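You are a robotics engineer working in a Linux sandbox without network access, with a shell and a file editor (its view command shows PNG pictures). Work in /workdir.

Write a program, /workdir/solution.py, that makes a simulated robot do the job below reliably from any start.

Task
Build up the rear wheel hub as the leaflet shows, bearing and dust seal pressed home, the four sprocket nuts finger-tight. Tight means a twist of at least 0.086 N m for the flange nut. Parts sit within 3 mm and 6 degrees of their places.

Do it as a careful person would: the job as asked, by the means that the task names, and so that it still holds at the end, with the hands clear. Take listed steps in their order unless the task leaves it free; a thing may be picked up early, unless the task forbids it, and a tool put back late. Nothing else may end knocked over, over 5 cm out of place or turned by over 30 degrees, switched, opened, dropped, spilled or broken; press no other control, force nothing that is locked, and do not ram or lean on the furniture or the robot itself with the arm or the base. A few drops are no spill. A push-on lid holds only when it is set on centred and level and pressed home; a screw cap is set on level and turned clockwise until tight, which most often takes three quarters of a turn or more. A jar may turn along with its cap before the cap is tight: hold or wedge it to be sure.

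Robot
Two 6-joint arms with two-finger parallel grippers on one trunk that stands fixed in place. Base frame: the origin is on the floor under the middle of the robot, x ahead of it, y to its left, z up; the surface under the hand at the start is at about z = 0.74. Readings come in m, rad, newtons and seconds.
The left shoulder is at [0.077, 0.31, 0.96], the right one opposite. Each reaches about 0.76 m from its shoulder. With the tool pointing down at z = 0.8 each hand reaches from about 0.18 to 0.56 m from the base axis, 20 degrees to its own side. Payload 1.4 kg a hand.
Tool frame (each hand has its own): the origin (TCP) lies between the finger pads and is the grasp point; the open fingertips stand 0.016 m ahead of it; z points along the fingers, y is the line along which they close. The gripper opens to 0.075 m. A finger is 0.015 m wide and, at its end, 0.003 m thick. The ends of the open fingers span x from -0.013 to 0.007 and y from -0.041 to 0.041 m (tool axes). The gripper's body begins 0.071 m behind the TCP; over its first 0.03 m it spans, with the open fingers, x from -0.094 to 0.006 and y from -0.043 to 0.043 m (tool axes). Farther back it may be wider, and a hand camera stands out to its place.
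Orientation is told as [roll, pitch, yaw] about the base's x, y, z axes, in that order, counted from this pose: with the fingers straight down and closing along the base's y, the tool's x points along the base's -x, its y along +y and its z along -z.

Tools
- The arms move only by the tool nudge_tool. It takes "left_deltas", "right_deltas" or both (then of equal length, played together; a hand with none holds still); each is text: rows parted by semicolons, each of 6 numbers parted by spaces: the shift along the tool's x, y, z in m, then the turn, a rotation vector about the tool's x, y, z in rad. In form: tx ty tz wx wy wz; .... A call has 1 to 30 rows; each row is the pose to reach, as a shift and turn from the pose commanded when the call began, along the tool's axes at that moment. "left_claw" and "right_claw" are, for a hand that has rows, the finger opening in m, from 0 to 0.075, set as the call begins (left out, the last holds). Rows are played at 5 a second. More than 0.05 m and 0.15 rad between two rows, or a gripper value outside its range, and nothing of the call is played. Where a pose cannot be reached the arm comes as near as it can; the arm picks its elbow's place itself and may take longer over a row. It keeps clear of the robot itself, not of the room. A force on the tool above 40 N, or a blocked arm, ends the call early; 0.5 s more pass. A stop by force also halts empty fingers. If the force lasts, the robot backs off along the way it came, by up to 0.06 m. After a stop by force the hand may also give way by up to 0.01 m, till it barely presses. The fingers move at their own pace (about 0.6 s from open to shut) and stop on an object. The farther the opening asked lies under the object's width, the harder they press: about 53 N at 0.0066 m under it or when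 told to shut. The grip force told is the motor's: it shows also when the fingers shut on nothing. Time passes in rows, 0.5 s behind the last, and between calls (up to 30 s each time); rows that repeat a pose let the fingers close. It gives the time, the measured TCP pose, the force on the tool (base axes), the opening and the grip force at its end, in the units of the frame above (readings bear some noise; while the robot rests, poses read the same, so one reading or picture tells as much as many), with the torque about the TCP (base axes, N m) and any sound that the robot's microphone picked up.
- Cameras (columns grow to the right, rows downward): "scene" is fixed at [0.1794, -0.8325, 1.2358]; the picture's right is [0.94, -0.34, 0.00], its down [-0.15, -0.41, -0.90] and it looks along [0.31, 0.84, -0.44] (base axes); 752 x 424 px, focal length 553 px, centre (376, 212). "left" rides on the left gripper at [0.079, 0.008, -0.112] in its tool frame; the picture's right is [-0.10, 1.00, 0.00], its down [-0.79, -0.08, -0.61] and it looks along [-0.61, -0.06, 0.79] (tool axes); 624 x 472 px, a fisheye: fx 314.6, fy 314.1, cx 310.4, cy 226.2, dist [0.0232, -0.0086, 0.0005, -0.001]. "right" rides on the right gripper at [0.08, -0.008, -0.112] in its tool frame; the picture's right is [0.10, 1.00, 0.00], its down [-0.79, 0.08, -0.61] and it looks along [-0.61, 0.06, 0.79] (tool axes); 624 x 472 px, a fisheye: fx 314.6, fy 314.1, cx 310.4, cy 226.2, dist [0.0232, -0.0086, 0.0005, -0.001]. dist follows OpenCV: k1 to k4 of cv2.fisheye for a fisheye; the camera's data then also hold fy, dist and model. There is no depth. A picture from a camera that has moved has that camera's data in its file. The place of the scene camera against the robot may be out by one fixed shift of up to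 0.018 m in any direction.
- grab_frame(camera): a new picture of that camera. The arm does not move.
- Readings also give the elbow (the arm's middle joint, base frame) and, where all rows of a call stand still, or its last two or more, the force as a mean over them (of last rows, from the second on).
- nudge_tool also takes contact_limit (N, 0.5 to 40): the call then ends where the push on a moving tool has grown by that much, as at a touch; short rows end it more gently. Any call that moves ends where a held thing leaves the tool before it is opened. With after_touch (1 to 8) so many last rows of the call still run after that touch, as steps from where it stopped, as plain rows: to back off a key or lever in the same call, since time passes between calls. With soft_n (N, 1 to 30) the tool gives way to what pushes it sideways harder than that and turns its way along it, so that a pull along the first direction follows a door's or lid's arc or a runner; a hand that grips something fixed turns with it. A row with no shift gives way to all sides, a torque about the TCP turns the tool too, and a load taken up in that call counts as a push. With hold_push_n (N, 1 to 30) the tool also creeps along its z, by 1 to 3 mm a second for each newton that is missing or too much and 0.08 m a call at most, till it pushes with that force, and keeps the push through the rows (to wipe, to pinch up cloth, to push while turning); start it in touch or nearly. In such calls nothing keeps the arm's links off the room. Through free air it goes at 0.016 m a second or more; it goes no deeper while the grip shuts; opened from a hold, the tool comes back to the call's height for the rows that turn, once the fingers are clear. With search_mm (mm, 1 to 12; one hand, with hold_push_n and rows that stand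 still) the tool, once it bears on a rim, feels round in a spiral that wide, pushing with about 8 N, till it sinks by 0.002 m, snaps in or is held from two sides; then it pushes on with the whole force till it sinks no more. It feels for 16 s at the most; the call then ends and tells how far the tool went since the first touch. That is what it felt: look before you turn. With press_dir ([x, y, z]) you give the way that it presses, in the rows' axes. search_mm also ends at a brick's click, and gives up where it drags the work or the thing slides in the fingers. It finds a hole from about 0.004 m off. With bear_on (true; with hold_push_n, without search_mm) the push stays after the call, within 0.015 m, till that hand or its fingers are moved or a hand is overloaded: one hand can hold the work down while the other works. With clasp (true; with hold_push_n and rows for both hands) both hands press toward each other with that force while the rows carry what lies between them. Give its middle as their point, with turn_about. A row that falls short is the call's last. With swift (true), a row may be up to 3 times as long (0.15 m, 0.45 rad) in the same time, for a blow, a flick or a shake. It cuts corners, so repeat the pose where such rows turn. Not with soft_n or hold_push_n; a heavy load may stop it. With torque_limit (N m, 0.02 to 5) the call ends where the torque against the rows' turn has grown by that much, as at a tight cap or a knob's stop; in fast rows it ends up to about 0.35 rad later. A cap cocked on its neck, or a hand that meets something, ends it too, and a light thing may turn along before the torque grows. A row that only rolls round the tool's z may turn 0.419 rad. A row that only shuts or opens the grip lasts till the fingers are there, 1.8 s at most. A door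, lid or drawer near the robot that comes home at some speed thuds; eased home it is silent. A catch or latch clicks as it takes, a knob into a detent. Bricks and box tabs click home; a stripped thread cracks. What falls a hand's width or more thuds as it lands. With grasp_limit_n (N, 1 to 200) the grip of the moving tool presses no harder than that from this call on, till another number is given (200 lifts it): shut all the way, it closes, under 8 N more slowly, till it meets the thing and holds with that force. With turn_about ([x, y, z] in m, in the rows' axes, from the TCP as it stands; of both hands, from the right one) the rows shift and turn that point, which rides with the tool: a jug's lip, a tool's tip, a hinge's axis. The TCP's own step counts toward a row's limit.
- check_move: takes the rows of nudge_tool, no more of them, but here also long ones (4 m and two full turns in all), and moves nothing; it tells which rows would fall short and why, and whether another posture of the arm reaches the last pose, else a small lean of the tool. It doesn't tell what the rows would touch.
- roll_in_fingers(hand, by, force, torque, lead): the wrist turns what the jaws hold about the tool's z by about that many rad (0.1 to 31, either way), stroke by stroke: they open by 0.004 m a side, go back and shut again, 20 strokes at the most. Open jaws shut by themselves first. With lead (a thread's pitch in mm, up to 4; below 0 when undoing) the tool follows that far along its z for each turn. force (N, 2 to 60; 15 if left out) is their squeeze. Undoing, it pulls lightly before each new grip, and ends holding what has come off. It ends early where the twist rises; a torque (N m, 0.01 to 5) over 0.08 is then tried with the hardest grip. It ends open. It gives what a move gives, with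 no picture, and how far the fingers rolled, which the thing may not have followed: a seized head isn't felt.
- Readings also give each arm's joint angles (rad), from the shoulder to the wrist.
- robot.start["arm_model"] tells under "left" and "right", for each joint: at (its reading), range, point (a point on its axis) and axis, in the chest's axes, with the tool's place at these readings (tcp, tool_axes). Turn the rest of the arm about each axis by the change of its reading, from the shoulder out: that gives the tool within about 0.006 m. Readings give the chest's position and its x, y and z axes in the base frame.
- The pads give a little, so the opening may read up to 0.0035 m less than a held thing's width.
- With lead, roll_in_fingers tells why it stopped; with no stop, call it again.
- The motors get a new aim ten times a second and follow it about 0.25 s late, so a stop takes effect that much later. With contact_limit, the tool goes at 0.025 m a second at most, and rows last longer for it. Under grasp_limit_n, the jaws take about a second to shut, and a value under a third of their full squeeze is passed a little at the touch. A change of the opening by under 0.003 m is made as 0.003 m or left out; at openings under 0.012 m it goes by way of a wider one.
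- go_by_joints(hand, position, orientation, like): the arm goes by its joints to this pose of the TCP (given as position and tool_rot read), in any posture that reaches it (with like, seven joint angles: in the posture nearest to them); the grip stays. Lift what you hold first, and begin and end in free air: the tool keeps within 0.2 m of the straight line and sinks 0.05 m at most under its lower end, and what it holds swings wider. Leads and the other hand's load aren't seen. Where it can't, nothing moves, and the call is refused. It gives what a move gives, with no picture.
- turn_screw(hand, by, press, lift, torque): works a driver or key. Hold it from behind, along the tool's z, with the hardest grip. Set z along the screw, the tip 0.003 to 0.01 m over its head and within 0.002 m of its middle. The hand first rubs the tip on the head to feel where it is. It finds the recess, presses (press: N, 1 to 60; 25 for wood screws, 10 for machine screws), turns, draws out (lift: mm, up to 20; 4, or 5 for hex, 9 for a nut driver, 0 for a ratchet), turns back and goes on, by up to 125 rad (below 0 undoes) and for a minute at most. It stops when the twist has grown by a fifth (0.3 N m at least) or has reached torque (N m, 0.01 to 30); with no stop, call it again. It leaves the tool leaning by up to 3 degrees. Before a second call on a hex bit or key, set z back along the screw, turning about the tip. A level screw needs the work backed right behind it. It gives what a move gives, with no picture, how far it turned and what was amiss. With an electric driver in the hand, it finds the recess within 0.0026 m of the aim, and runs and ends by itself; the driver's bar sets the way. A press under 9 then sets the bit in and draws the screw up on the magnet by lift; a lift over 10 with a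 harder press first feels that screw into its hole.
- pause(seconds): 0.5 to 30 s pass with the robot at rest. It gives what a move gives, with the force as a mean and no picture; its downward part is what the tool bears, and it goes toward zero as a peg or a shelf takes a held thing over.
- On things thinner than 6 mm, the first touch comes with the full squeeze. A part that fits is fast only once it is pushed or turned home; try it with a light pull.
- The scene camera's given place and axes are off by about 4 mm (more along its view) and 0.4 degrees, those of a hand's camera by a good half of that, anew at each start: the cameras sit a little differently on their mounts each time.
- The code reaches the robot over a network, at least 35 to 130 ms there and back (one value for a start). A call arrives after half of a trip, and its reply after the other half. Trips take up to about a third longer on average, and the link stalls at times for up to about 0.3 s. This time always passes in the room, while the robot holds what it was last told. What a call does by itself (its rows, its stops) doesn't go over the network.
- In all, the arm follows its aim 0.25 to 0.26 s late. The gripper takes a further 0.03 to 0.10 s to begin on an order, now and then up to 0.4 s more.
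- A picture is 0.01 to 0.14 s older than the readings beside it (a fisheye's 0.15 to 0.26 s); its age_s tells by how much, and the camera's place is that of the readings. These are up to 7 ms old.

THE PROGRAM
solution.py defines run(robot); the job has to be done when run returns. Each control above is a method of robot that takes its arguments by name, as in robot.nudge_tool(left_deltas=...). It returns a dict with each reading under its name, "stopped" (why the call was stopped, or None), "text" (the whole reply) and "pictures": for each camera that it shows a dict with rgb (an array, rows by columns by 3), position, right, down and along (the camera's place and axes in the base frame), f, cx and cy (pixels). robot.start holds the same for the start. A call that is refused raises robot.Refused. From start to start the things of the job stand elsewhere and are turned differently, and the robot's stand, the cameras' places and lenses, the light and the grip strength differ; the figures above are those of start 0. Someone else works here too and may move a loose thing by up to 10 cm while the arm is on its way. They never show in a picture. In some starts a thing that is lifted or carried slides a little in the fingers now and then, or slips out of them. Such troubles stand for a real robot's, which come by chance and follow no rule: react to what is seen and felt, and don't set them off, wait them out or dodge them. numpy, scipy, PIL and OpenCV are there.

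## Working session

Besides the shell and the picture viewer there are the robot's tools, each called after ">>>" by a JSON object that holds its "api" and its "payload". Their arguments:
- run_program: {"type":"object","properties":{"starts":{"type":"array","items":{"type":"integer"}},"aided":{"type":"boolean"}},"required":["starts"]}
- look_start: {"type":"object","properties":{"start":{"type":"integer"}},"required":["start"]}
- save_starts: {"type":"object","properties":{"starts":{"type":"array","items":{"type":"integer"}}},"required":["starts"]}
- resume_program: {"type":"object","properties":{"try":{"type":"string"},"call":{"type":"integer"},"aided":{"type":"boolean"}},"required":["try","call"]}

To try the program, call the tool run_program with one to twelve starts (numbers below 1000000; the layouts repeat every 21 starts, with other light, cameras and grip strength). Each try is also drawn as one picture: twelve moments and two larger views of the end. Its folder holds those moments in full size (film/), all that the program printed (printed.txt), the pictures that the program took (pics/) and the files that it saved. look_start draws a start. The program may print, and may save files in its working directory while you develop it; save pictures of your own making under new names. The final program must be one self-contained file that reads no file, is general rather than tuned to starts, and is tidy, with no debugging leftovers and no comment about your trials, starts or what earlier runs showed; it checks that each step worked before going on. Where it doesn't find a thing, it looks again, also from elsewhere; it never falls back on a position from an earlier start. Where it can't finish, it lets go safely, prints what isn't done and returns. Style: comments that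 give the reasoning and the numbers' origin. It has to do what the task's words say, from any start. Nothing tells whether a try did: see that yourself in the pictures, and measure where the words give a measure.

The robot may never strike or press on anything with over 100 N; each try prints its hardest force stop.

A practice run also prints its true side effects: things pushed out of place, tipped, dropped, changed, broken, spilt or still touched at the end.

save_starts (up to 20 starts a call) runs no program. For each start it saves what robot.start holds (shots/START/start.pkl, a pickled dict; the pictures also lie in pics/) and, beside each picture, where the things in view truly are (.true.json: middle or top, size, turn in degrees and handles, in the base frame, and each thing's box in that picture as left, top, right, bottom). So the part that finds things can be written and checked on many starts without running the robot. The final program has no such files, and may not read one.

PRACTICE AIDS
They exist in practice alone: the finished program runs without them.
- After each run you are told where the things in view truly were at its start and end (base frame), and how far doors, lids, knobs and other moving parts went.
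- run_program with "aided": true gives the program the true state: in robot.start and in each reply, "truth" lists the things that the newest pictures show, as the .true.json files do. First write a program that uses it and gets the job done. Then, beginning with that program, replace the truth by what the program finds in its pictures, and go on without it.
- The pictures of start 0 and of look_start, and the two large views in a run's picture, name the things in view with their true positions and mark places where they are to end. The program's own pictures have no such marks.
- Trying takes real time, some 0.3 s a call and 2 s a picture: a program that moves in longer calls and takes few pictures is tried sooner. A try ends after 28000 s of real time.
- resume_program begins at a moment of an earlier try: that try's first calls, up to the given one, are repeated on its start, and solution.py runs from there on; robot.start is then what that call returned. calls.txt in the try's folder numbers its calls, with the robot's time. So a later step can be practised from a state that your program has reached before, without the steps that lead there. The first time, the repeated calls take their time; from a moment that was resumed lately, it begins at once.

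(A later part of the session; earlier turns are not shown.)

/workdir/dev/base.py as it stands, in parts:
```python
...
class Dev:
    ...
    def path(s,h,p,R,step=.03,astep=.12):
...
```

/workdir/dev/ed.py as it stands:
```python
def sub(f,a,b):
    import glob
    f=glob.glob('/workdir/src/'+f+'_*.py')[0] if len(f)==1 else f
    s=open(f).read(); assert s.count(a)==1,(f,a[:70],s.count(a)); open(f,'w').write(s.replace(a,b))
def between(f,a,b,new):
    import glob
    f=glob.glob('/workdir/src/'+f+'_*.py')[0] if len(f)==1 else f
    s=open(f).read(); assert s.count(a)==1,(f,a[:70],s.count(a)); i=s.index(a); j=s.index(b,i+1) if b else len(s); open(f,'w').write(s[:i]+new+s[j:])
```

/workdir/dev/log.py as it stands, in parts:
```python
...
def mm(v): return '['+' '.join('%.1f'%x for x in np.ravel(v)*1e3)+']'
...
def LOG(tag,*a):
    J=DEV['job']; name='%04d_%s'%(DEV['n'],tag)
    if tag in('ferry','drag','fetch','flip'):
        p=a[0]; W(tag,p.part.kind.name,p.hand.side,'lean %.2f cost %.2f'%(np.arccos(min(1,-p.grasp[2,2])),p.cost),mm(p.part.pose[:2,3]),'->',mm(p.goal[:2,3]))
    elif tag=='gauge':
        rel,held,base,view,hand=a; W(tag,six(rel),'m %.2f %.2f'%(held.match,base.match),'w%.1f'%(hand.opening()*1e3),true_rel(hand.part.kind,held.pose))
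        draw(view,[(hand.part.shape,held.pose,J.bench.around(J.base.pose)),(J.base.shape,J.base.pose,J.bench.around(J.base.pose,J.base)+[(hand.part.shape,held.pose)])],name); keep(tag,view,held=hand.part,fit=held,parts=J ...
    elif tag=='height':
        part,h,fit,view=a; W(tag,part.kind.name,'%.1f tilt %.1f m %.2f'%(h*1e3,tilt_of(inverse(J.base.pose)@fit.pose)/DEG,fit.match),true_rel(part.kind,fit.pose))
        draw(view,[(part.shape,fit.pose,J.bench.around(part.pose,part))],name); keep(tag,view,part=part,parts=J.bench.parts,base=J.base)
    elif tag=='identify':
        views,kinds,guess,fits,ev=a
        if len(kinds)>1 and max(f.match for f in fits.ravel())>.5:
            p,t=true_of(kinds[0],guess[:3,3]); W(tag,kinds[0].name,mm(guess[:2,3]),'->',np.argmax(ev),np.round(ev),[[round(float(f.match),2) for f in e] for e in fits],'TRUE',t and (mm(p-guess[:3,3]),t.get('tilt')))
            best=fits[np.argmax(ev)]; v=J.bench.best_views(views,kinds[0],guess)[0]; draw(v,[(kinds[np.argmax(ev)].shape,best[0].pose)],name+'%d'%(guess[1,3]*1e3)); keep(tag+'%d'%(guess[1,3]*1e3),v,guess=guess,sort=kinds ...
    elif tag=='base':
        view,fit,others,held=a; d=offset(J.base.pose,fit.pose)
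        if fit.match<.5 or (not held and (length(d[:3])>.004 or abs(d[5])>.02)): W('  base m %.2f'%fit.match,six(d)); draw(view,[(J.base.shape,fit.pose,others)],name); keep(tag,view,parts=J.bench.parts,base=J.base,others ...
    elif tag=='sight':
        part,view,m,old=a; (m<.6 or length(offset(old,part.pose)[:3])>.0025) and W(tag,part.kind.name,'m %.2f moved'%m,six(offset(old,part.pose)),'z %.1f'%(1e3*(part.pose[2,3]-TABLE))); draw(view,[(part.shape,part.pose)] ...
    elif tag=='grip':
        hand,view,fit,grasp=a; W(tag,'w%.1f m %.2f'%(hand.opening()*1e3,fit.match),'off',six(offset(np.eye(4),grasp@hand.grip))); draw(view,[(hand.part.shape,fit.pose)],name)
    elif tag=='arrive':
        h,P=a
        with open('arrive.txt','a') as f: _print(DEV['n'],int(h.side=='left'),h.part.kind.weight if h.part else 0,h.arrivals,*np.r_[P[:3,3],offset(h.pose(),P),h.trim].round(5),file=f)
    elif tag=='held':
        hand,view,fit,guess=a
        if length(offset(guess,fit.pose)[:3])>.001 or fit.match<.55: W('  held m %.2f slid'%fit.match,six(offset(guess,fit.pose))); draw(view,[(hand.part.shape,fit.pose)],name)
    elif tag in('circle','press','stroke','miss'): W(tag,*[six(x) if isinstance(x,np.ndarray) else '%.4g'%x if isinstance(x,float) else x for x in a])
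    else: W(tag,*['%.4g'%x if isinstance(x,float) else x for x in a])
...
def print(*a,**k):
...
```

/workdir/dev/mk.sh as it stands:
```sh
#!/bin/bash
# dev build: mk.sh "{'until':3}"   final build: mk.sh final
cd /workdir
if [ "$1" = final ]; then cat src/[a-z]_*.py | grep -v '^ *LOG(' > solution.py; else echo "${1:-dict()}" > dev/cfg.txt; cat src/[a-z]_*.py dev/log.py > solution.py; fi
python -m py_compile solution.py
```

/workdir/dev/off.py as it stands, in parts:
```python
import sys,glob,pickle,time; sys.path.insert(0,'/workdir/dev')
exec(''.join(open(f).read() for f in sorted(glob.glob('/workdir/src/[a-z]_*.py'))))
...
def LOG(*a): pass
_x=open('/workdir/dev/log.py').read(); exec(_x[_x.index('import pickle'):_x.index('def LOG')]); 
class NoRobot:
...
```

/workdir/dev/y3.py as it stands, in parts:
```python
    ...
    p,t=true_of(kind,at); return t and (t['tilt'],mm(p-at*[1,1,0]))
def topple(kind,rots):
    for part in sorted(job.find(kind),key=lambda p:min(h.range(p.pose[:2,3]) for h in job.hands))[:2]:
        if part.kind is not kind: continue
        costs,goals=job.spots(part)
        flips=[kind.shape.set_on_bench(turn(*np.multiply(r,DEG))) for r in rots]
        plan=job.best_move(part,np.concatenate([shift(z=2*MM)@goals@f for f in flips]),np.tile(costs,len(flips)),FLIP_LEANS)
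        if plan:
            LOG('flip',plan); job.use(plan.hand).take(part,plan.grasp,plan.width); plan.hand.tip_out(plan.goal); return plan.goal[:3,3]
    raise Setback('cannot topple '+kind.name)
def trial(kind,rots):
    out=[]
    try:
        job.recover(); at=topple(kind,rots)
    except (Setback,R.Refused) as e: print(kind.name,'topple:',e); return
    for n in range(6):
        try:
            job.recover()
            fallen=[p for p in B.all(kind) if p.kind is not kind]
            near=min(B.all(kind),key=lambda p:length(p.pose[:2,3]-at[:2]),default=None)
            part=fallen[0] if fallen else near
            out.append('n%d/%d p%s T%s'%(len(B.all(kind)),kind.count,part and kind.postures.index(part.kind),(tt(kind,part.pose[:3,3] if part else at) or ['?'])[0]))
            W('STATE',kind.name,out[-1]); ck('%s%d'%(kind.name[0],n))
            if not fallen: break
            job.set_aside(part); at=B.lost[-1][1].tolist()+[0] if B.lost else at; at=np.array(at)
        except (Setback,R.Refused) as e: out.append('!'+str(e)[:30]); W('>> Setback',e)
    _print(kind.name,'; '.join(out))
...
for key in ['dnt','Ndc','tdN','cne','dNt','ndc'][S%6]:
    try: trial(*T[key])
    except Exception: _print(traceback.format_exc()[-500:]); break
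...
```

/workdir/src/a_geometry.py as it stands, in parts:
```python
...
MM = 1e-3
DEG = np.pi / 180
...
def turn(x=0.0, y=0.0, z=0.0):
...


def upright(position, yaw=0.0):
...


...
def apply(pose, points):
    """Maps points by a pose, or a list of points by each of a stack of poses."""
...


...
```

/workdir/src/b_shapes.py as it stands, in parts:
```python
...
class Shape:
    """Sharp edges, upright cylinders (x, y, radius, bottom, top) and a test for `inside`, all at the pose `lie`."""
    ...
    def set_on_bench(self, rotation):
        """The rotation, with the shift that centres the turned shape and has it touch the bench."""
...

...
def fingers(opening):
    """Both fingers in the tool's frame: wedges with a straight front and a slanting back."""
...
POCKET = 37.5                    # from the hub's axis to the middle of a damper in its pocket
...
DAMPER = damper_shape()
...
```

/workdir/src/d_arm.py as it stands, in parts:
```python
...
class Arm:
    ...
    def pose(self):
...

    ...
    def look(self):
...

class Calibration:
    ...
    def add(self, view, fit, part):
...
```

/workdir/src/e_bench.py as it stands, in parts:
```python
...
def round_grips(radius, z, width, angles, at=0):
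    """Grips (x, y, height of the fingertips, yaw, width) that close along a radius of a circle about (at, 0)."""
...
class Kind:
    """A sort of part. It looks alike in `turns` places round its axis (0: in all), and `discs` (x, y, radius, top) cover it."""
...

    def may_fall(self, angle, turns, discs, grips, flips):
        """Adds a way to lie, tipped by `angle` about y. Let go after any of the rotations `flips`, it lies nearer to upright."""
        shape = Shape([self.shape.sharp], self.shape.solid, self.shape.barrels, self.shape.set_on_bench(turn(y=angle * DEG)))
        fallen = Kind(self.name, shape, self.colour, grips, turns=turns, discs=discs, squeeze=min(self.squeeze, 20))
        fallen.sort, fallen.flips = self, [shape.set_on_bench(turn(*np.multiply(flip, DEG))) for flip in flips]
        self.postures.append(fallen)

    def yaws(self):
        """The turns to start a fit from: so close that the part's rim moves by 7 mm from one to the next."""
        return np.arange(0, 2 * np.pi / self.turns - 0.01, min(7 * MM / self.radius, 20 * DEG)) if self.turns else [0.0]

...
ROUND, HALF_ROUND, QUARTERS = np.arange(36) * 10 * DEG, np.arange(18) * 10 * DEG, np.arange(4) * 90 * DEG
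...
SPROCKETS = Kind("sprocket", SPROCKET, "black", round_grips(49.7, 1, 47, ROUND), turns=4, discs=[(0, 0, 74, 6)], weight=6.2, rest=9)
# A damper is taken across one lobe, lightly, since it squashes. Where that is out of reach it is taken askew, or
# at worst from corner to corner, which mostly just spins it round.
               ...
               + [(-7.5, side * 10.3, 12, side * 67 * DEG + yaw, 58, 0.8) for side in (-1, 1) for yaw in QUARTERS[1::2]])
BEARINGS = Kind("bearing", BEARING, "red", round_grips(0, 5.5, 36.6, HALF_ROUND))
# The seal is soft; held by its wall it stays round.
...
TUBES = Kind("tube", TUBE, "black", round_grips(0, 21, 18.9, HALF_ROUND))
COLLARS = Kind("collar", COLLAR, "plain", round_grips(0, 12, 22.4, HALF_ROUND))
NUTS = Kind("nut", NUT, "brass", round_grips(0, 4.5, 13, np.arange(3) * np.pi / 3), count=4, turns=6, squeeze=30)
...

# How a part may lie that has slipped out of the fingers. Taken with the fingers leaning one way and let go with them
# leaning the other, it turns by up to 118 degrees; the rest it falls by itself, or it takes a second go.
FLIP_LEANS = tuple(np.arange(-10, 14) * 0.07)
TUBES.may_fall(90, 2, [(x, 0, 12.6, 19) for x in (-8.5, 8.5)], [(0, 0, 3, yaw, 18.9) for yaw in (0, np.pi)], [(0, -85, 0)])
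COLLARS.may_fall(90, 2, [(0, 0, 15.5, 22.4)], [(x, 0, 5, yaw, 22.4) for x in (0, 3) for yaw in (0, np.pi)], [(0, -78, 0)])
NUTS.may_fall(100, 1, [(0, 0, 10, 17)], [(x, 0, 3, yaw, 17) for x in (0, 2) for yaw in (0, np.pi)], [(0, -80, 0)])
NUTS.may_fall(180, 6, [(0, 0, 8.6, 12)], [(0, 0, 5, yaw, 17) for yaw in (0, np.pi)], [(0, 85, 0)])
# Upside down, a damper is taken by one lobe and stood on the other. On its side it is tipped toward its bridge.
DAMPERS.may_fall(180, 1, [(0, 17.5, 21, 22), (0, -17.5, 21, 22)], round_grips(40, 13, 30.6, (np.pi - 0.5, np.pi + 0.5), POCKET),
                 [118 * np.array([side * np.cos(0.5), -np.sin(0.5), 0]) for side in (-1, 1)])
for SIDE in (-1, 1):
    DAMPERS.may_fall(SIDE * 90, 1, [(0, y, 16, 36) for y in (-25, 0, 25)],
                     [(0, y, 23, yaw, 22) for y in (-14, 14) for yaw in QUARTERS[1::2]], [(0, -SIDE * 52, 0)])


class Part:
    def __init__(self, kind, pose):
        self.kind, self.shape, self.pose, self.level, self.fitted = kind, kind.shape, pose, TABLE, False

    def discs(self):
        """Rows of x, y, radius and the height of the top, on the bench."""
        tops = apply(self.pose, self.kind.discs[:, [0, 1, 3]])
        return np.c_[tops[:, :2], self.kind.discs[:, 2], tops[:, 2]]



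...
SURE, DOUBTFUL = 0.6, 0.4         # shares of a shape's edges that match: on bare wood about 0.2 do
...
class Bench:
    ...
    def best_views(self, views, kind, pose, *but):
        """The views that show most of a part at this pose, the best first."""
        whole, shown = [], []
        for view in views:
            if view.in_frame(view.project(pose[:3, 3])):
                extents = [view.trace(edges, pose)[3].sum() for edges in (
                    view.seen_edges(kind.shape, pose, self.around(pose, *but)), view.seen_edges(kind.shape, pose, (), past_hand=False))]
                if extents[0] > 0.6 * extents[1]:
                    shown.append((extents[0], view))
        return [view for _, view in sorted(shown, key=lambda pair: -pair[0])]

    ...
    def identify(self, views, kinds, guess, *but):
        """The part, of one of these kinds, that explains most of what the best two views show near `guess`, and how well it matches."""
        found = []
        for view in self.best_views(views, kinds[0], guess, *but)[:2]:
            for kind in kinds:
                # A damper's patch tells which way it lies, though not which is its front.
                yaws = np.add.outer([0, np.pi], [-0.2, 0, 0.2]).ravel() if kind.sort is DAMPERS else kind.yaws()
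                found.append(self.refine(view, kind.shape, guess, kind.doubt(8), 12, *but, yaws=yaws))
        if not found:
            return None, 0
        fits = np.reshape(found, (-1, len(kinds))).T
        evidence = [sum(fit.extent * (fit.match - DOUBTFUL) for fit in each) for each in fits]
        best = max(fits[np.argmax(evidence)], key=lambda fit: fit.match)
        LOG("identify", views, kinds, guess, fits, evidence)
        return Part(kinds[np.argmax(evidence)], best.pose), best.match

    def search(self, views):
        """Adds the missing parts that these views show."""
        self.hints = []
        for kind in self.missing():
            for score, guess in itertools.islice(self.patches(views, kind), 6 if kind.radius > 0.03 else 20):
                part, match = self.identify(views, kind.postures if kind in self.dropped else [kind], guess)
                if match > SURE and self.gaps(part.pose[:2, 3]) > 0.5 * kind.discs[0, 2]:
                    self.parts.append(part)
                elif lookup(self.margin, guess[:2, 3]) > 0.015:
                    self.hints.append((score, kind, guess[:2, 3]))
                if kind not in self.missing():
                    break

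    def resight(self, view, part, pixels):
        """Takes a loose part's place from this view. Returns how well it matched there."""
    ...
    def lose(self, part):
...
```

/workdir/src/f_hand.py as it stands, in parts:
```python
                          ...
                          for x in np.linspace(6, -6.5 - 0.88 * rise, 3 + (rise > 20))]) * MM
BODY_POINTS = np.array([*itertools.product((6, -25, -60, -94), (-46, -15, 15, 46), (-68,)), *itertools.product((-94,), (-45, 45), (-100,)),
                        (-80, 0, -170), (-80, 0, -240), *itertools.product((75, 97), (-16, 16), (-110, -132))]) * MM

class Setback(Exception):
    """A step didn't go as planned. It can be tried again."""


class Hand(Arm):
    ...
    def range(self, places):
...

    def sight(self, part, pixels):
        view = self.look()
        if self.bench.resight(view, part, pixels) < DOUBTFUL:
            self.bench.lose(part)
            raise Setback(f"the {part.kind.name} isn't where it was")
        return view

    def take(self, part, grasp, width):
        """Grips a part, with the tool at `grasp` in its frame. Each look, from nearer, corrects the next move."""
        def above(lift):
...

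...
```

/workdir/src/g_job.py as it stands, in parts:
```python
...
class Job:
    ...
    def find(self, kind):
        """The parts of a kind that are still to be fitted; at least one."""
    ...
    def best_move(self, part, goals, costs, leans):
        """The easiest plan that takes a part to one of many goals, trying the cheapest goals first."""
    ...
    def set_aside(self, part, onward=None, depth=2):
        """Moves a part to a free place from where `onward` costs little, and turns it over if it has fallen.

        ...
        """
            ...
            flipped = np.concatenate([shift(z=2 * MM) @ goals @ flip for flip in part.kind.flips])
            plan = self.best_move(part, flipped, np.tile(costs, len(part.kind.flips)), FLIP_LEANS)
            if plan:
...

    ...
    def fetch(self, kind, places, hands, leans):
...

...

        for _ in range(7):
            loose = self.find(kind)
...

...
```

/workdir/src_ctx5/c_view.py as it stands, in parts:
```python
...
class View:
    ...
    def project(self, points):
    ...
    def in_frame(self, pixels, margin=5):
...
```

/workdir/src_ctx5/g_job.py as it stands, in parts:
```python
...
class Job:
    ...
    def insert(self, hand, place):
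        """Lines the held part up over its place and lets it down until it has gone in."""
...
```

View /workdir/v/m1.png

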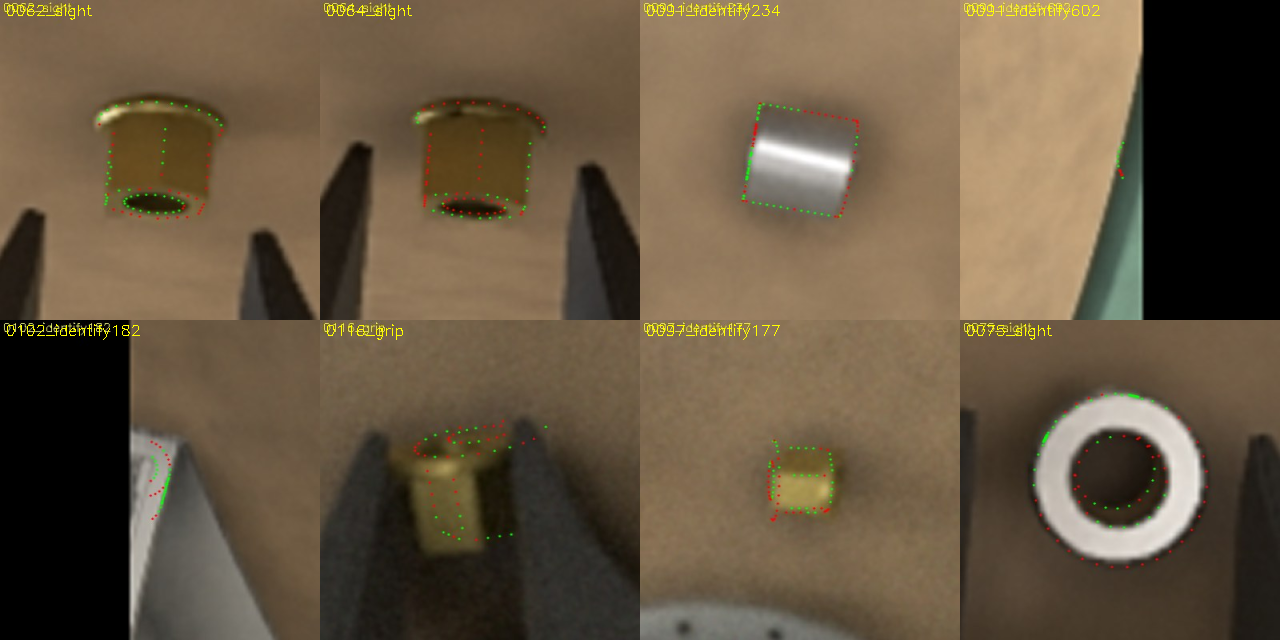

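```bash
cd /workdir; cat > /tmp/e3.py <<'EOF'
import sys; sys.path.insert(0,'/workdir/dev')
from ed import *
between('e','    def may_fall(','    def yaws(','''    def may_fall(self, rotation, turns, discs, grips, flips):
        """Adds a way to lie. Let go after any of the rotations `flips` (in degrees, the best first), it lies nearer to upright."""
        shape = Shape([self.shape.sharp], self.shape.solid, self.shape.barrels, self.shape.set_on_bench(rotation))
        fallen = Kind(self.name, shape, self.colour, grips, turns=turns, discs=discs, squeeze=min(self.squeeze, 20))
        fallen.sort, fallen.flips = self, [shape.set_on_bench(turn(*np.multiply(flip, DEG))) for flip in flips]
        self.postures.append(fallen)

''')
between('e','# A damper is taken across one lobe','BEARINGS = ','''# A damper is taken lightly, since it squashes, and across its middle, where it hangs level. Failing that it is taken
# by one lobe; out of reach, askew; at worst from corner to corner, which mostly just spins it round.
DAMPERS = Kind("damper", DAMPER, "black",
               round_grips(39.3, 14, 31.5, [0], -POCKET) + [(*grip, 0.35) for grip in round_grips(40, 15, 30.6, (-0.41, 0.41), -POCKET)],
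               count=4, turns=1, squeeze=15, discs=[(1, 17.5, 21, 22), (1, -17.5, 21, 22)],
               rough=[(x, y, 12, yaw + skew, width, 0.45) for x, y, _, yaw, width in round_grips(40, 0, 31, (-0.5, -0.3, 0.3, 0.5), -POCKET)
                      for skew in (-0.15, 0, 0.15)]
               + [(-7.5, side * 10.3, 12, side * 67 * DEG + yaw, 58, 1.1) for side in (-1, 1) for yaw in QUARTERS[1::2]])
''')
between('e','# How a part may lie','class Part:','''# How a part may lie that has slipped out of the fingers. Taken with the fingers leaning one way and let go with them
# leaning the other, it turns by a right angle or so; the rest it falls by itself, or it takes a second go.
FLIP_LEANS = tuple(np.arange(-8, 14) * 0.07)
TUBES.may_fall(turn(y=90 * DEG), 2, [(x, 0, 12.6, 19) for x in (-8.5, 8.5)], [(x, 0, 3, yaw, 18.9) for x in (-6, 0) for yaw in (0, np.pi)],
               [(0, 85, 0), (0, 74, 0)])
COLLARS.may_fall(turn(y=90 * DEG), 2, [(0, 0, 15.5, 22.4)], [(x, 0, 5, yaw, 22.4) for x in (0, 3) for yaw in (0, np.pi)],
                 [(0, -80, 0), (0, -66, 0)])
NUTS.may_fall(turn(y=100 * DEG), 1, [(0, 0, 10, 17)], [(x, 0, 3, yaw, 15.5) for x in (0, 2) for yaw in (0, np.pi)], [(0, -85, 0), (0, -70, 0)])
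NUTS.may_fall(turn(y=np.pi), 6, [(0, 0, 8.6, 12)], [(0, 0, 5, yaw, 17) for yaw in (0, np.pi)], [(0, 85, 0), (0, 68, 0)])
# Upside down, a damper is taken by one lobe and stood on the other. From its outer or inner side or either end,
# it is tipped toward its bridge.
DAMPERS.may_fall(turn(y=np.pi), 1, [(0, 17.5, 21, 22), (0, -17.5, 21, 22)], round_grips(40, 13, 30.6, (np.pi - 0.5, np.pi + 0.5), POCKET),
                 [angle * np.array([side * np.cos(0.5), -np.sin(0.5), 0]) for angle in (105, 95, 85) for side in (-1, 1)])
for SPIN, TOP, PLACES in ((0, 37, (-14, 14)), (180, 37, (-14, 14)), (135, 55, (-12,)), (-135, 55, (12,))):
    DAMPERS.may_fall(turn(y=90 * DEG) @ turn(z=SPIN * DEG), 1, [(0, y, 16, TOP) for y in (-20, 0, 20)],
                     [(0, y, TOP - 18, yaw, 22) for y in PLACES for yaw in QUARTERS[1::2]], [(0, -55, 0), (0, -45, 0)])


''')
sub('e','''            if view.in_frame(view.project(pose[:3, 3])):''','''            if view.in_frame(view.project(apply(pose, kind.hull))).mean() > 0.75:''')
sub('e','''                part, match = self.identify(views, kind.postures if kind in self.dropped else [kind], guess)
                if match > SURE and''','''                part, match = self.identify(views, kind.postures if kind in self.dropped else [kind], guess)
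                # A part on its side shows fewer sharp edges; a clear patch of its colour makes up for that.
                if match > SURE - 0.1 * (kind in self.dropped and score > 0.5) and''')
sub('e','LOG("identify", views, kinds, guess, fits, evidence)','LOG("identify", views, kinds, guess, fits, evidence)')
between('f','BODY_POINTS =','class Setback','''BODY_POINTS = np.array([*itertools.product((6, -25, -60, -94), (-46, -15, 15, 46), (-68,)), *itertools.product((-94,), (-45, 0, 45), (-54, -100)),
                        *itertools.product((-79, -9), (-35, 35), (-170, -240)), *itertools.product((75, 97), (-16, 16), (-110, -132))]) * MM


''')
between('f','    def sight(','    def take(','''    def sight(self, part, pixels):
        """Looks at a loose part. From close by, fingers and glare spoil the match, and a poorer one will do."""
        view = self.look()
        if self.bench.resight(view, part, pixels) < (DOUBTFUL if pixels > 10 else DOUBTFUL - 0.12):
            self.bench.lose(part)
            raise Setback(f"the {part.kind.name} isn't where it was")
        return view

''')
sub('g','''            plan = self.best_move(part, flipped, np.tile(costs, len(part.kind.flips)), FLIP_LEANS)''','''            plan = self.best_move(part, flipped, np.add.outer(np.linspace(0, 0.5, len(part.kind.flips)), costs).ravel(), FLIP_LEANS)''')
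EOF
python /tmp/e3.py; cat > dev/t31.py <<'EOF'
from off import *
for K in (DAMPERS,TUBES,COLLARS,NUTS):
  for i,P in enumerate(K.postures):
    p=P.shape.points*1e3; print(K.name,i,p.min(0).round(1),p.max(0).round(1),'lobes',(apply(P.shape.lie,np.array([[40*np.cos(.41)-37.5,s*40*np.sin(.41),11] for s in(-1,1)])*MM)*1e3).round(0).tolist() if K is DAMPERS else '')
EOF
cd dev; python t31.py
```

```text
damper 0 [-18.1 -37.    0. ] [17.6 37.  22. ] lobes [[-1.0, -16.0, 11.0], [-1.0, 16.0, 11.0]]
damper 1 [-17.9 -37.    0. ] [17.9 37.  22. ] lobes [[1.0, -16.0, 11.0], [1.0, 16.0, 11.0]]
damper 2 [-11. -37.   0.] [11.  37.  35.7] lobes [[0.0, -16.0, 18.0], [0.0, 16.0, 18.0]]
damper 3 [-11. -37.   0.] [11.  37.  35.7] lobes [[0.0, 16.0, 17.0], [0.0, -16.0, 17.0]]
damper 4 [-11.  -26.2   0. ] [11.  26.2 52.4] lobes [[0.0, 8.0, 12.0], [-0.0, -14.0, 34.0]]
damper 5 [-11.  -26.2   0. ] [11.  26.2 52.4] lobes [[-0.0, 14.0, 34.0], [0.0, -8.0, 12.0]]
tube 0 [-9.4 -9.4  0. ] [ 9.4  9.4 33.6] lobes 
tube 1 [-16.8  -9.4   0. ] [16.8  9.4 18.8] lobes 
collar 0 [-11.2 -11.2   0. ] [11.2 11.2 22. ] lobes 
collar 1 [-11.  -11.2   0. ] [11.  11.2 22.4] lobes 
nut 0 [-8.6 -8.6  0. ] [ 8.5  8.6 12. ] lobes 
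nut 1 [-7.  -8.6  0. ] [ 7.   8.6 16.9] lobes 
nut 2 [-8.6 -8.6  0. ] [ 8.6  8.6 12. ] lobes 
```

```bash
cd /workdir; python - <<'EOF'
import sys; sys.path.insert(0,'/workdir/dev')
from ed import *
sub('e','((0, 37, (-14, 14)), (180, 37, (-14, 14)), (135, 55, (-12,)), (-135, 55, (12,)))','((0, 36, (-14, 14)), (180, 36, (-14, 14)), (135, 52, (-13,)), (-135, 52, (13,)))')
sub('e','(0, y, TOP - 18, yaw, 22)','(0, y, TOP - 16, yaw, 22)')
f='/workdir/dev/y3.py'
sub(f,'''    for part in sorted(job.find(kind),key=lambda p:min(h.range(p.pose[:2,3]) for h in job.hands))[:2]:
        if part.kind is not kind: continue
''','''    for part in [part] if part else sorted(job.find(kind),key=lambda p:min(h.range(p.pose[:2,3]) for h in job.hands))[:3]:
''')
sub(f,'def topple(kind,rots):','def topple(kind,rots,part=None):')
sub(f,'flips=[kind.shape.set','flips=[part.shape.set')
sub(f,'def trial(kind,rots):','def trial(kind,rots,wrong=False):')
sub(f,'''            job.set_aside(part); at=''','''            if wrong and kind.postures.index(part.kind)>1: wrong=False; at=topple(kind,[(0,55,0),(0,48,0)],part); continue
            job.set_aside(part); at=''')
sub(f,'range(6):','range(7):')
between(f,"T={'d'","    try: trial","""D=[a*np.array([s*np.cos(.41),c*np.sin(.41),0]) for a in(88,) for s in(-1,1) for c in(-1,1)]
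T={'d':(DAMPERS,D,True),'e':(DAMPERS,D),'s':(DAMPERS,[(0,s*66,0) for s in(-1,1)],True),
   'n':(NUTS,[(75,0,0),(-75,0,0),(0,75,0)]),'t':(TUBES,[(0,60,0)]),'c':(COLLARS,[(0,70,0)])}
for key in ['dst','sdc','tde','cse','dsn','nds'][S%6]:
""")
sub('/workdir/dev/log.py',"max(f.match for f in fits.ravel())>.5","max(f.match for f in fits.ravel())>.45")
sub('/workdir/dev/log.py',"(mm(p-guess[:3,3]),t.get('tilt'))","(mm(p-guess[:3,3]),t.get('tilt'),'h%.0f'%(1e3*np.ptp(t['foot_top_z'])))")
sub('/workdir/dev/log.py',"[[round(float(f.match),2) for f in e] for e in fits]","[round(float(max(f.match for f in e)),2) for e in fits]")
EOF
dev/mk.sh "dict(exp='y3.py')"
```

```text
(no output)
```

>>> {"api": "run_program", "payload": {"starts": [6,7,8,9,16,17], "aided": true}}

```text
start 6: the program ran to its end; ended at 462 s after 240 calls; force stops 0; side effects: none; picture: runs/037_start6/film.png
truly, at the start (base frame, m): rear wheel hub middle [0.583, -0.114, 0.771], turned -94.0 degrees; black distance tube middle [0.366, -0.111, 0.757], turned 47.0 degrees; rubber damper middle [0.45, -0.005, 0.751], turned -163.0 degrees; rubber damper middle [0.428, 0.191, 0.751], turned -27.0 degrees; rubber damper middle [0.565, 0.26, 0.751], turned -85.0 degrees; rubber damper middle [0.668, 0.102, 0.751], turned -152.0 degrees; sprocket carrier middle [0.414, -0.286, 0.761], turned -80.0 degrees; chain sprocket middle [0.653, -0.325, 0.752], turned -70.0 degrees; silver axle collar middle [0.578, 0.096, 0.751], turned -24.0 degrees; wheel bearing middle [0.404, -0.175, 0.746], turned 101.0 degrees; green dust seal middle [0.548, -0.311, 0.744], turned -120.0 degrees; flange nut middle [0.482, -0.427, 0.746], turned -109.0 degrees; flange nut middle [0.402, -0.561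, 0.746], turned 136.0 degrees; flange nut middle [0.657, -0.467, 0.746], turned -170.0 degrees; flange nut middle [0.434, -0.389, 0.746], turned 2.0 degrees
truly, at the end (base frame, m): rear wheel hub middle [0.583, -0.114, 0.771], turned -94.0 degrees; black distance tube middle [0.403, -0.635, 0.757], turned -84.0 degrees; rubber damper middle [0.45, -0.005, 0.751], turned -163.0 degrees; rubber damper middle [0.477, -0.543, 0.751], turned -30.0 degrees; rubber damper middle [0.565, 0.26, 0.751], turned -85.0 degrees; rubber damper middle [0.668, 0.102, 0.751], turned -152.0 degrees; sprocket carrier middle [0.414, -0.286, 0.761], turned -80.0 degrees; chain sprocket middle [0.653, -0.325, 0.752], turned -70.0 degrees; silver axle collar middle [0.578, 0.096, 0.751], turned -24.0 degrees; wheel bearing middle [0.404, -0.175, 0.746], turned 101.0 degrees; green dust seal middle [0.548, -0.311, 0.744], turned -120.0 degrees; flange nut middle [0.482, -0.427, 0.746], turned -109.0 degrees; flange nut middle [0.403, -0.457, 0.746], turned 123.0 degrees; flange nut middle [0.657, -0.467, 0.746], turned -170.0 degrees; flange nut middle [0.434, -0.389, 0.746], turned 2.0 degrees
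damper n4/4 p2 T90; n4/4 p1 T180; n4/4 p1 T180; n4/4 p2 T90; n4/4 p0 T0
damper n4/4 p0 T0
tube n1/1 p1 T90; n1/1 p0 T180

start 7: the program ran to its end; ended at 418 s after 220 calls; force stops 0; side effects: none; picture: runs/037_start7/film.png
truly, at the start (base frame, m): rear wheel hub middle [0.456, 0.002, 0.771], turned -49.0 degrees; black distance tube middle [0.651, 0.215, 0.757], turned 11.0 degrees; rubber damper middle [0.426, 0.172, 0.751], turned -13.0 degrees; rubber damper middle [0.524, 0.166, 0.751], turned -96.0 degrees; rubber damper middle [0.413, 0.34, 0.751], turned -56.0 degrees; rubber damper middle [0.53, 0.293, 0.751], turned 18.0 degrees; sprocket carrier middle [0.419, -0.186, 0.761], turned -91.0 degrees; chain sprocket middle [0.601, -0.226, 0.752], turned -74.0 degrees; silver axle collar middle [0.341, 0.247, 0.751], turned 116.0 degrees; wheel bearing middle [0.344, 0.165, 0.746], turned 66.0 degrees; green dust seal middle [0.638, -0.009, 0.744], turned 171.0 degrees; flange nut middle [0.309, -0.195, 0.746], turned -132.0 degrees; flange nut middle [0.489, -0.392, 0.746], turned 112.0 degrees; flange nut middle [0.669, -0.371, 0.746], turned 69.0 degrees; flange nut middle [0.491, -0.345, 0.746], turned -158.0 degrees
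truly, at the end (base frame, m): 
damper n4/4 p0 T0
damper n4/4 p2 T90; n4/4 p1 T180; n4/4 p2 T90; n4/4 p0 T0
collar n1/1 p1 T90; n1/1 p0 T?

start 8: the program ran to its end; ended at 514 s after 290 calls; force stops 0; side effects: none; picture: runs/037_start8/film.png
truly, at the start (base frame, m): rear wheel hub middle [0.408, 0.049, 0.771], turned 76.0 degrees; black distance tube middle [0.423, 0.186, 0.757], turned 95.0 degrees; rubber damper middle [0.599, 0.015, 0.751], turned 154.0 degrees; rubber damper middle [0.515, 0.297, 0.751], turned -38.0 degrees; rubber damper middle [0.401, 0.263, 0.751], turned -138.0 degrees; rubber damper middle [0.432, 0.401, 0.751], turned 84.0 degrees; sprocket carrier middle [0.405, -0.147, 0.761], turned -116.0 degrees; chain sprocket middle [0.607, -0.18, 0.752], turned -76.0 degrees; silver axle collar middle [0.609, 0.217, 0.751], turned -43.0 degrees; wheel bearing middle [0.339, 0.361, 0.746], turned 94.0 degrees; green dust seal middle [0.559, 0.115, 0.744], turned -140.0 degrees; flange nut middle [0.581, -0.308, 0.746], turned 69.0 degrees; flange nut middle [0.337, -0.383, 0.746], turned 22.0 degrees; flange nut middle [0.529, 0.031, 0.746], turned -83.0 degrees; flange nut middle [0.515, -0.316, 0.746], turned -1.0 degrees
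truly, at the end (base frame, m): rear wheel hub middle [0.408, 0.049, 0.771], turned 76.0 degrees; black distance tube middle [0.405, 0.519, 0.757], turned 103.0 degrees; rubber damper middle [0.599, 0.015, 0.751], turned 154.0 degrees; rubber damper middle [0.515, 0.297, 0.751], turned -38.0 degrees; rubber damper middle [0.435, -0.447, 0.751], turned 69.0 degrees; rubber damper middle [0.478, 0.423, 0.751], turned 91.0 degrees; sprocket carrier middle [0.405, -0.147, 0.761], turned -116.0 degrees; chain sprocket middle [0.607, -0.18, 0.752], turned -76.0 degrees; silver axle collar middle [0.609, 0.217, 0.751], turned -43.0 degrees; wheel bearing middle [0.339, 0.361, 0.746], turned 94.0 degrees; green dust seal middle [0.559, 0.115, 0.744], turned -140.0 degrees; flange nut middle [0.581, -0.308, 0.746], turned 69.0 degrees; flange nut middle [0.337, -0.383, 0.746], turned 22.0 degrees; flange nut middle [0.529, 0.031, 0.746], turned -83.0 degrees; flange nut middle [0.515, -0.316, 0.746], turned -1.0 degrees
tube n1/1 p1 T90; n1/1 p0 T0
damper n4/4 p2 T90; n4/4 p1 T180; n4/4 p2 T90; n4/4 p1 T180; n4/4 p2 T90; n4/4 p0 T0
damper n4/4 p2 T90; n4/4 p0 T0

start 9: the program ran to its end; ended at 377 s after 216 calls; force stops 0; side effects: none; picture: runs/037_start9/film.png
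truly, at the start (base frame, m): rear wheel hub middle [0.492, 0.044, 0.771], turned -77.0 degrees; black distance tube middle [0.5, 0.329, 0.757], turned -3.0 degrees; rubber damper middle [0.413, 0.34, 0.751], turned -30.0 degrees; rubber damper middle [0.511, 0.264, 0.751], turned 13.0 degrees; rubber damper middle [0.304, 0.1, 0.751], turned -17.0 degrees; rubber damper middle [0.589, 0.341, 0.751], turned -16.0 degrees; sprocket carrier middle [0.369, -0.232, 0.761], turned -2.0 degrees; chain sprocket middle [0.576, -0.163, 0.752], turned -71.0 degrees; silver axle collar middle [0.592, 0.162, 0.751], turned -18.0 degrees; wheel bearing middle [0.425, 0.22, 0.746], turned 38.0 degrees; green dust seal middle [0.632, 0.039, 0.744], turned 80.0 degrees; flange nut middle [0.352, -0.023, 0.746], turned 39.0 degrees; flange nut middle [0.493, -0.35, 0.746], turned 142.0 degrees; flange nut middle [0.393, -0.336, 0.746], turned -130.0 degrees; flange nut middle [0.413, -0.119, 0.746], turned -59.0 degrees
truly, at the end (base frame, m): rear wheel hub middle [0.492, 0.044, 0.771], turned -77.0 degrees; black distance tube middle [0.5, 0.329, 0.757], turned -3.0 degrees; rubber damper middle [0.372, 0.329, 0.763], turned -113.0 degrees; rubber damper middle [0.511, 0.264, 0.751], turned 13.0 degrees; rubber damper middle [0.421, 0.55, 0.751], turned -2.0 degrees; rubber damper middle [0.589, 0.341, 0.751], turned -16.0 degrees; sprocket carrier middle [0.369, -0.232, 0.761], turned -2.0 degrees; chain sprocket middle [0.576, -0.163, 0.752], turned -71.0 degrees; silver axle collar middle [0.403, 0.436, 0.751], turned -2.0 degrees; wheel bearing middle [0.425, 0.22, 0.746], turned 38.0 degrees; green dust seal middle [0.632, 0.039, 0.744], turned 80.0 degrees; flange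 nut middle [0.352, -0.023, 0.746], turned 39.0 degrees; flange nut middle [0.493, -0.35, 0.746], turned 142.0 degrees; flange nut middle [0.413, -0.119, 0.746], turned -59.0 degrees
collar n1/1 p0 T90
damper n4/4 p0 T0
damper n4/4 p4 T0; !the grip on the damper is 0.0 ; n4/4 p4 T0; !the grip on the damper is 0.3 ; n4/4 p4 T0; !the grip on the damper is 0.0 ; n4/4 p4 T0; !the grip on the damper is 0.0 ; n4/4 p4 T0; !the grip on the damper is 0.0 ; n4/4 p4 T0; !the grip on the damper is 0.8 ; n4/4 p4 T0; !the grip on the damper is 0.0

start 16: the program ran to its end; ended at 584 s after 331 calls; force stops 0; side effects: none; picture: runs/037_start16/film.png
truly, at the start (base frame, m): rear wheel hub middle [0.425, 0.011, 0.771], turned 167.0 degrees; black distance tube middle [0.333, 0.17, 0.757], turned -62.0 degrees; rubber damper middle [0.462, 0.2, 0.751], turned -113.0 degrees; rubber damper middle [0.698, 0.247, 0.751], turned -103.0 degrees; rubber damper middle [0.593, -0.018, 0.751], turned -162.0 degrees; rubber damper middle [0.573, 0.345, 0.751], turned -156.0 degrees; sprocket carrier middle [0.434, -0.245, 0.761], turned -90.0 degrees; chain sprocket middle [0.603, -0.275, 0.752], turned -70.0 degrees; silver axle collar middle [0.556, 0.232, 0.751], turned 3.0 degrees; wheel bearing middle [0.6, -0.132, 0.746], turned 169.0 degrees; green dust seal middle [0.568, 0.079, 0.744], turned -123.0 degrees; flange nut middle [0.33, -0.29, 0.746], turned -71.0 degrees; flange nut middle [0.406, -0.119, 0.746], turned 124.0 degrees; flange nut middle [0.502, -0.103, 0.746], turned 50.0 degrees; flange nut middle [0.469, -0.419, 0.746], turned 34.0 degrees
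truly, at the end (base frame, m): rear wheel hub middle [0.425, 0.011, 0.771], turned 167.0 degrees; black distance tube middle [0.333, 0.17, 0.757], turned -62.0 degrees; rubber damper middle [0.401, 0.271, 0.751], turned 66.0 degrees; rubber damper middle [0.698, 0.247, 0.751], turned -103.0 degrees; rubber damper middle [0.593, -0.018, 0.751], turned -162.0 degrees; rubber damper middle [0.573, 0.345, 0.751], turned -156.0 degrees; sprocket carrier middle [0.434, -0.245, 0.761], turned -90.0 degrees; chain sprocket middle [0.603, -0.275, 0.752], turned -70.0 degrees; silver axle collar middle [0.556, 0.232, 0.751], turned 3.0 degrees; wheel bearing middle [0.6, -0.132, 0.746], turned 169.0 degrees; green dust seal middle [0.568, 0.079, 0.744], turned -123.0 degrees; flange nut middle [0.374, -0.439, 0.746], turned -66.0 degrees; flange nut middle [0.406, -0.119, 0.746], turned 124.0 degrees; flange nut middle [0.502, -0.103, 0.746], turned 50.0 degrees; flange nut middle [0.469, -0.419, 0.746], turned 34.0 degrees
damper n4/4 p2 T90; n4/4 p1 T180; n4/4 p2 T90; n4/4 p1 T180; n4/4 p3 T90; n4/4 p0 T0
damper n4/4 p3 T90; n4/4 p1 T180; n4/4 p2 T90; n4/4 p0 T0
nut n4/4 p1 T92; n4/4 p0 T0

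start 17: the program ran to its end; ended at 511 s after 293 calls; force stops 0; side effects: none; picture: runs/037_start17/film.png
truly, at the start (base frame, m): rear wheel hub middle [0.529, -0.029, 0.771], turned -94.0 degrees; black distance tube middle [0.352, 0.038, 0.757], turned 138.0 degrees; rubber damper middle [0.403, 0.332, 0.751], turned -169.0 degrees; rubber damper middle [0.488, 0.417, 0.751], turned 47.0 degrees; rubber damper middle [0.559, 0.128, 0.751], turned 177.0 degrees; rubber damper middle [0.455, 0.169, 0.751], turned 90.0 degrees; sprocket carrier middle [0.385, -0.195, 0.761], turned -84.0 degrees; chain sprocket middle [0.598, -0.228, 0.752], turned -73.0 degrees; silver axle collar middle [0.341, 0.1, 0.751], turned -39.0 degrees; wheel bearing middle [0.623, 0.349, 0.746], turned 123.0 degrees; green dust seal middle [0.511, 0.278, 0.744], turned 65.0 degrees; flange nut middle [0.633, -0.385, 0.746], turned 48.0 degrees; flange nut middle [0.368, -0.074, 0.746], turned -75.0 degrees; flange nut middle [0.441, -0.347, 0.746], turned -116.0 degrees; flange nut middle [0.406, -0.419, 0.746], turned -163.0 degrees
truly, at the end (base frame, m): rear wheel hub middle [0.529, -0.029, 0.771], turned -94.0 degrees; black distance tube middle [0.352, 0.038, 0.757], turned 138.0 degrees; rubber damper middle [0.398, 0.348, 0.751], turned -62.0 degrees; rubber damper middle [0.488, 0.417, 0.751], turned 47.0 degrees; rubber damper middle [0.559, 0.128, 0.751], turned 177.0 degrees; rubber damper middle [0.455, 0.169, 0.751], turned 90.0 degrees; sprocket carrier middle [0.385, -0.195, 0.761], turned -84.0 degrees; chain sprocket middle [0.598, -0.228, 0.752], turned -73.0 degrees; silver axle collar middle [0.341, 0.1, 0.751], turned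 -39.0 degrees; wheel bearing middle [0.623, 0.349, 0.746], turned 123.0 degrees; green dust seal middle [0.511, 0.278, 0.744], turned 65.0 degrees; flange nut middle [0.633, -0.385, 0.746], turned 48.0 degrees; flange nut middle [0.368, -0.074, 0.746], turned -75.0 degrees; flange nut middle [0.375, -0.439, 0.746], turned 94.0 degrees
nut n4/4 p1 T95; n4/4 p0 T0
damper n4/4 p4 T90; n4/4 p1 T180; n4/4 p2 T90; n4/4 p0 T0
damper n4/4 p3 T90; n4/4 p1 T180; n4/4 p2 T90; n4/4 p0 T0
```

```bash
cd /workdir; sed -n '/CHECKPOINT 01/,$p' runs/037_start9/log.txt | grep "identify\|flip\|STATE\|Setback" | head -22 | cut -c1-200; for s in 6 7 8 16 17; do grep -h "identify" runs/037_start$s/log.txt | cut -d' ' -f4,7- | cut -c1-150; done | grep -v "^nut\|^tube" | head -40; ls runs/037_start9/d | grep ident
```

```text
#57 t114 flip collar left lean 0.56 cost 0.87 [596.0 166.0] -> [400.0 429.7]
#81 t177 identify collar [405.0 442.5] -> 0 [29. 19.] [0.53, 0.51] TRUE ('[-2.0 -6.5 -2.0]', 90, 'h27')
#81 t177 STATE collar n1/1 p0 T90
#81 t177 flip damper left lean 0.00 cost 0.51 [307.3 103.3] -> [410.1 560.0]
#103 t216 identify damper [420.0 560.0] -> 0 [137. 104. -27. -24.   9.   9.] [0.73, 0.71, 0.34, 0.34, 0.42, 0.42] TRUE ('[1.0 -10.0 0.0]', 0, 'h22')
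#103 t216 STATE damper n4/4 p0 T0
#103 t216 flip damper left lean 0.56 cost 0.94 [415.3 344.7] -> [386.0 310.6]
#129 t258 identify damper [367.5 660.0] -> 4 [ -4. -21.  -2.  -0.  18.   6.] [0.38, 0.33, 0.39, 0.4, 0.64, 0.47] TRUE ('[53.5 -110.0 0.0]', 0, 'h22')
#129 t258 STATE damper n4/4 p4 T0
#129 t258 flip damper left lean 0.00 cost 0.63 [354.9 673.7] -> [410.7 358.6]
#141 t280 >> Setback the grip on the damper is 0.0 mm wide
#143 t282 STATE damper n4/4 p4 T0
#143 t282 flip damper left lean 0.00 cost 0.63 [333.4 668.5] -> [410.7 358.6]
#154 t296 >> Setback the grip on the damper is 0.3 mm wide
#155 t297 STATE damper n4/4 p4 T0
#155 t297 flip damper left lean 0.00 cost 0.63 [324.2 668.3] -> [410.7 358.6]
#164 t310 >> Setback the grip on the damper is 0.0 mm wide
#166 t313 STATE damper n4/4 p4 T0
#166 t313 flip damper left lean 0.00 cost 0.63 [321.4 668.2] -> [410.7 358.6]
#179 t329 >> Setback the grip on the damper is 0.0 mm wide
#180 t330 STATE damper n4/4 p4 T0
#180 t330 flip damper left lean 0.00 cost 0.63 [323.7 668.3] -> [410.7 358.6]
damper -> 2 [-17. -21. 211. 100.  10.   9.] [0.36, 0.33, 0.85, 0.64, 0.42, 0.42] TRUE ('[-18.5 2.0 0.0]', 90, 'h35')
damper -> 1 [146. 164. -38. -28. -33. -32.] [0.71, 0.81, 0.32, 0.34, 0.32, 0.31] TRUE ('[-20.0 5.5 0.0]', 180, 'h22')
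damper -> 2 [ -6. -19. 198.   7.  -6. -13.] [0.39, 0.35, 0.82, 0.42, 0.38, 0.36] TRUE ('[-22.0 6.0 0.0]', 90, 'h35')
damper -> 0 [229. 182. -33.  -9. -14. -17.] [0.89, 0.88, 0.33, 0.38, 0.36, 0.36] TRUE ('[-17.0 9.0 0.0]', 0, 'h22')
damper -> 0 [194. 157.  -5.  -2. -24. -20.] [0.82, 0.81, 0.39, 0.4, 0.34, 0.34] TRUE ('[-20.5 4.5 0.0]', 0, 'h22')
damper -> 0 [193. 146. -52. -35. -23. -24.] [0.87, 0.85, 0.29, 0.31, 0.34, 0.33] TRUE ('[3.5 -3.5 0.0]', 0, 'h22')
damper -> 2 [-13. -12. 209.  67. -12.  -9.] [0.37, 0.36, 0.85, 0.56, 0.37, 0.37] TRUE ('[5.0 -7.0 0.0]', 90, 'h35')
damper -> 1 [134. 155. -61. -38. -41. -15.] [0.7, 0.87, 0.26, 0.3, 0.3, 0.36] TRUE ('[7.5 -5.0 0.0]', 180, 'h22')
damper -> 2 [-12. -24. 209. 123.  52.  60.] [0.37, 0.32, 0.84, 0.69, 0.54, 0.55] TRUE ('[5.5 -5.5 0.0]', 90, 'h35')
damper -> 0 [195. 146. -28. -24. -16. -21.] [0.84, 0.83, 0.34, 0.34, 0.35, 0.33] TRUE ('[6.0 -6.5 0.0]', 0, 'h22')
collar -> 1 [ 4. 20.] [0.42, 0.55] TRUE ('[5.0 -10.5 -5.0]', 90, 'h33')
collar -> 1 [-29.  16.] [0.22, 0.51] TRUE ('[202.5 -170.5 -5.0]', 90, 'h33')
collar -> 1 [-4. 48.] [0.4, 0.55] TRUE ('[2.5 -5.5 -5.0]', 90, 'h33')
collar -> 0 [61.  3.] [0.69, 0.42] TRUE None
damper -> 2 [-12. -37. 197.  56. -23. -23.] [0.37, 0.29, 0.83, 0.53, 0.33, 0.33] TRUE ('[-2.0 1.0 0.0]', 90, 'h35')
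damper -> 1 [139. 157. -29. -20.  -9.   7.] [0.73, 0.87, 0.32, 0.34, 0.37, 0.42] TRUE ('[-1.5 -1.0 0.0]', 180, 'h22')
damper -> 2 [-26. -39. 185. 150.  92.  89.] [0.33, 0.27, 0.86, 0.82, 0.68, 0.64] TRUE ('[-3.0 6.0 0.0]', 90, 'h35')
damper -> 1 [114. 133. -53. -40. -30. -40.] [0.67, 0.82, 0.26, 0.28, 0.28, 0.29] TRUE ('[-1.0 7.0 0.0]', 180, 'h22')
damper -> 2 [-38. -22. 207. 102.  46.  57.] [0.31, 0.33, 0.85, 0.65, 0.51, 0.56] TRUE ('[-1.0 4.5 0.0]', 90, 'h35')
damper -> 0 [174. 131.  -9.  12.   0.  37.] [0.8, 0.8, 0.38, 0.43, 0.4, 0.5] TRUE ('[-5.0 3.0 0.0]', 0, 'h22')
damper -> 2 [-31. -28. 209.  97.   9.   5.] [0.33, 0.31, 0.85, 0.63, 0.42, 0.41] TRUE ('[-5.0 -2.5 0.0]', 90, 'h35')
damper -> 0 [177. 125. -23.  -9. -13. -19.] [0.81, 0.78, 0.34, 0.37, 0.36, 0.34] TRUE ('[-4.5 -4.5 0.0]', 0, 'h22')
damper -> 2 [-24. -36. 218.  56. -18. -34.] [0.34, 0.29, 0.88, 0.54, 0.34, 0.31] TRUE ('[-16.5 5.0 0.0]', 90, 'h35')
damper -> 1 [123. 146. -58. -56. -31. -17.] [0.68, 0.84, 0.26, 0.26, 0.31, 0.33] TRUE ('[-16.5 2.5 0.0]', 180, 'h22')
damper -> 2 [-40. -43. 178. 113.  82.  94.] [0.3, 0.26, 0.78, 0.67, 0.62, 0.63] TRUE ('[-16.0 6.0 0.0]', 90, 'h35')
damper -> 1 [107. 130. -63. -62. -39. -49.] [0.66, 0.81, 0.26, 0.24, 0.29, 0.24] TRUE ('[-18.0 3.5 0.0]', 180, 'h22')
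damper -> 3 [-27. -23.  83. 149.  82.  73.] [0.33, 0.33, 0.59, 0.78, 0.62, 0.58] TRUE ('[-21.5 3.5 0.0]', 90, 'h35')
damper -> 0 [192. 140. -28. -24. -35. -10.] [0.83, 0.82, 0.34, 0.34, 0.29, 0.37] TRUE ('[-19.5 1.0 0.0]', 0, 'h22')
damper -> 3 [-43. -37.  43. 209. -14. -15.] [0.3, 0.3, 0.49, 0.9, 0.37, 0.36] TRUE ('[-22.5 2.0 0.0]', 90, 'h35')
damper -> 1 [ 84. 142. -60. -39.  21. -18.] [0.59, 0.82, 0.26, 0.3, 0.46, 0.34] TRUE ('[-18.0 4.5 0.0]', 180, 'h22')
damper -> 2 [-48. -44. 187. 122. 106.  93.] [0.29, 0.27, 0.8, 0.69, 0.66, 0.65] TRUE ('[-18.0 3.0 0.0]', 90, 'h35')
damper -> 0 [182. 132. -34. -37. -20. -18.] [0.83, 0.81, 0.3, 0.31, 0.33, 0.33] TRUE ('[-16.5 3.5 0.0]', 0, 'h22')
damper -> 4 [-100.  -68.  -58.  -46.  364.  330.] [0.29, 0.31, 0.38, 0.43, 0.87, 0.89] TRUE ('[-6.5 -6.0 -15.0]', 90, 'h77')
damper -> 1 [125. 147. -58. -52. -45. -35.] [0.71, 0.87, 0.26, 0.26, 0.29, 0.3] TRUE ('[2.0 -6.0 0.0]', 180, 'h22')
damper -> 2 [-39. -31. 192.  97.  -6.  15.] [0.31, 0.3, 0.81, 0.63, 0.38, 0.45] TRUE ('[-0.0 -4.5 0.0]', 90, 'h35')
damper -> 0 [191. 141. -34. -30. -34. -31.] [0.86, 0.85, 0.3, 0.3, 0.29, 0.3] TRUE ('[1.0 -2.0 0.0]', 0, 'h22')
damper -> 3 [-48. -45. 116. 171.  55.  69.] [0.28, 0.26, 0.68, 0.88, 0.56, 0.58] TRUE ('[-3.5 -3.0 0.0]', 90, 'h35')
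damper -> 1 [ 88. 153. -47. -41. -19.  10.] [0.6, 0.87, 0.29, 0.3, 0.33, 0.43] TRUE ('[1.5 -6.5 0.0]', 180, 'h22')
damper -> 2 [-27. -24. 191.  91. -27. -17.] [0.33, 0.32, 0.82, 0.62, 0.33, 0.34] TRUE ('[0.5 -5.5 0.0]', 90, 'h35')
damper -> 0 [190. 140. -48. -35. -35. -32.] [0.85, 0.84, 0.28, 0.29, 0.3, 0.3] TRUE ('[0.5 -4.5 0.0]', 0, 'h22')
0081_identify442.jpg
0103_identify559.jpg
0129_identify659.jpg
```

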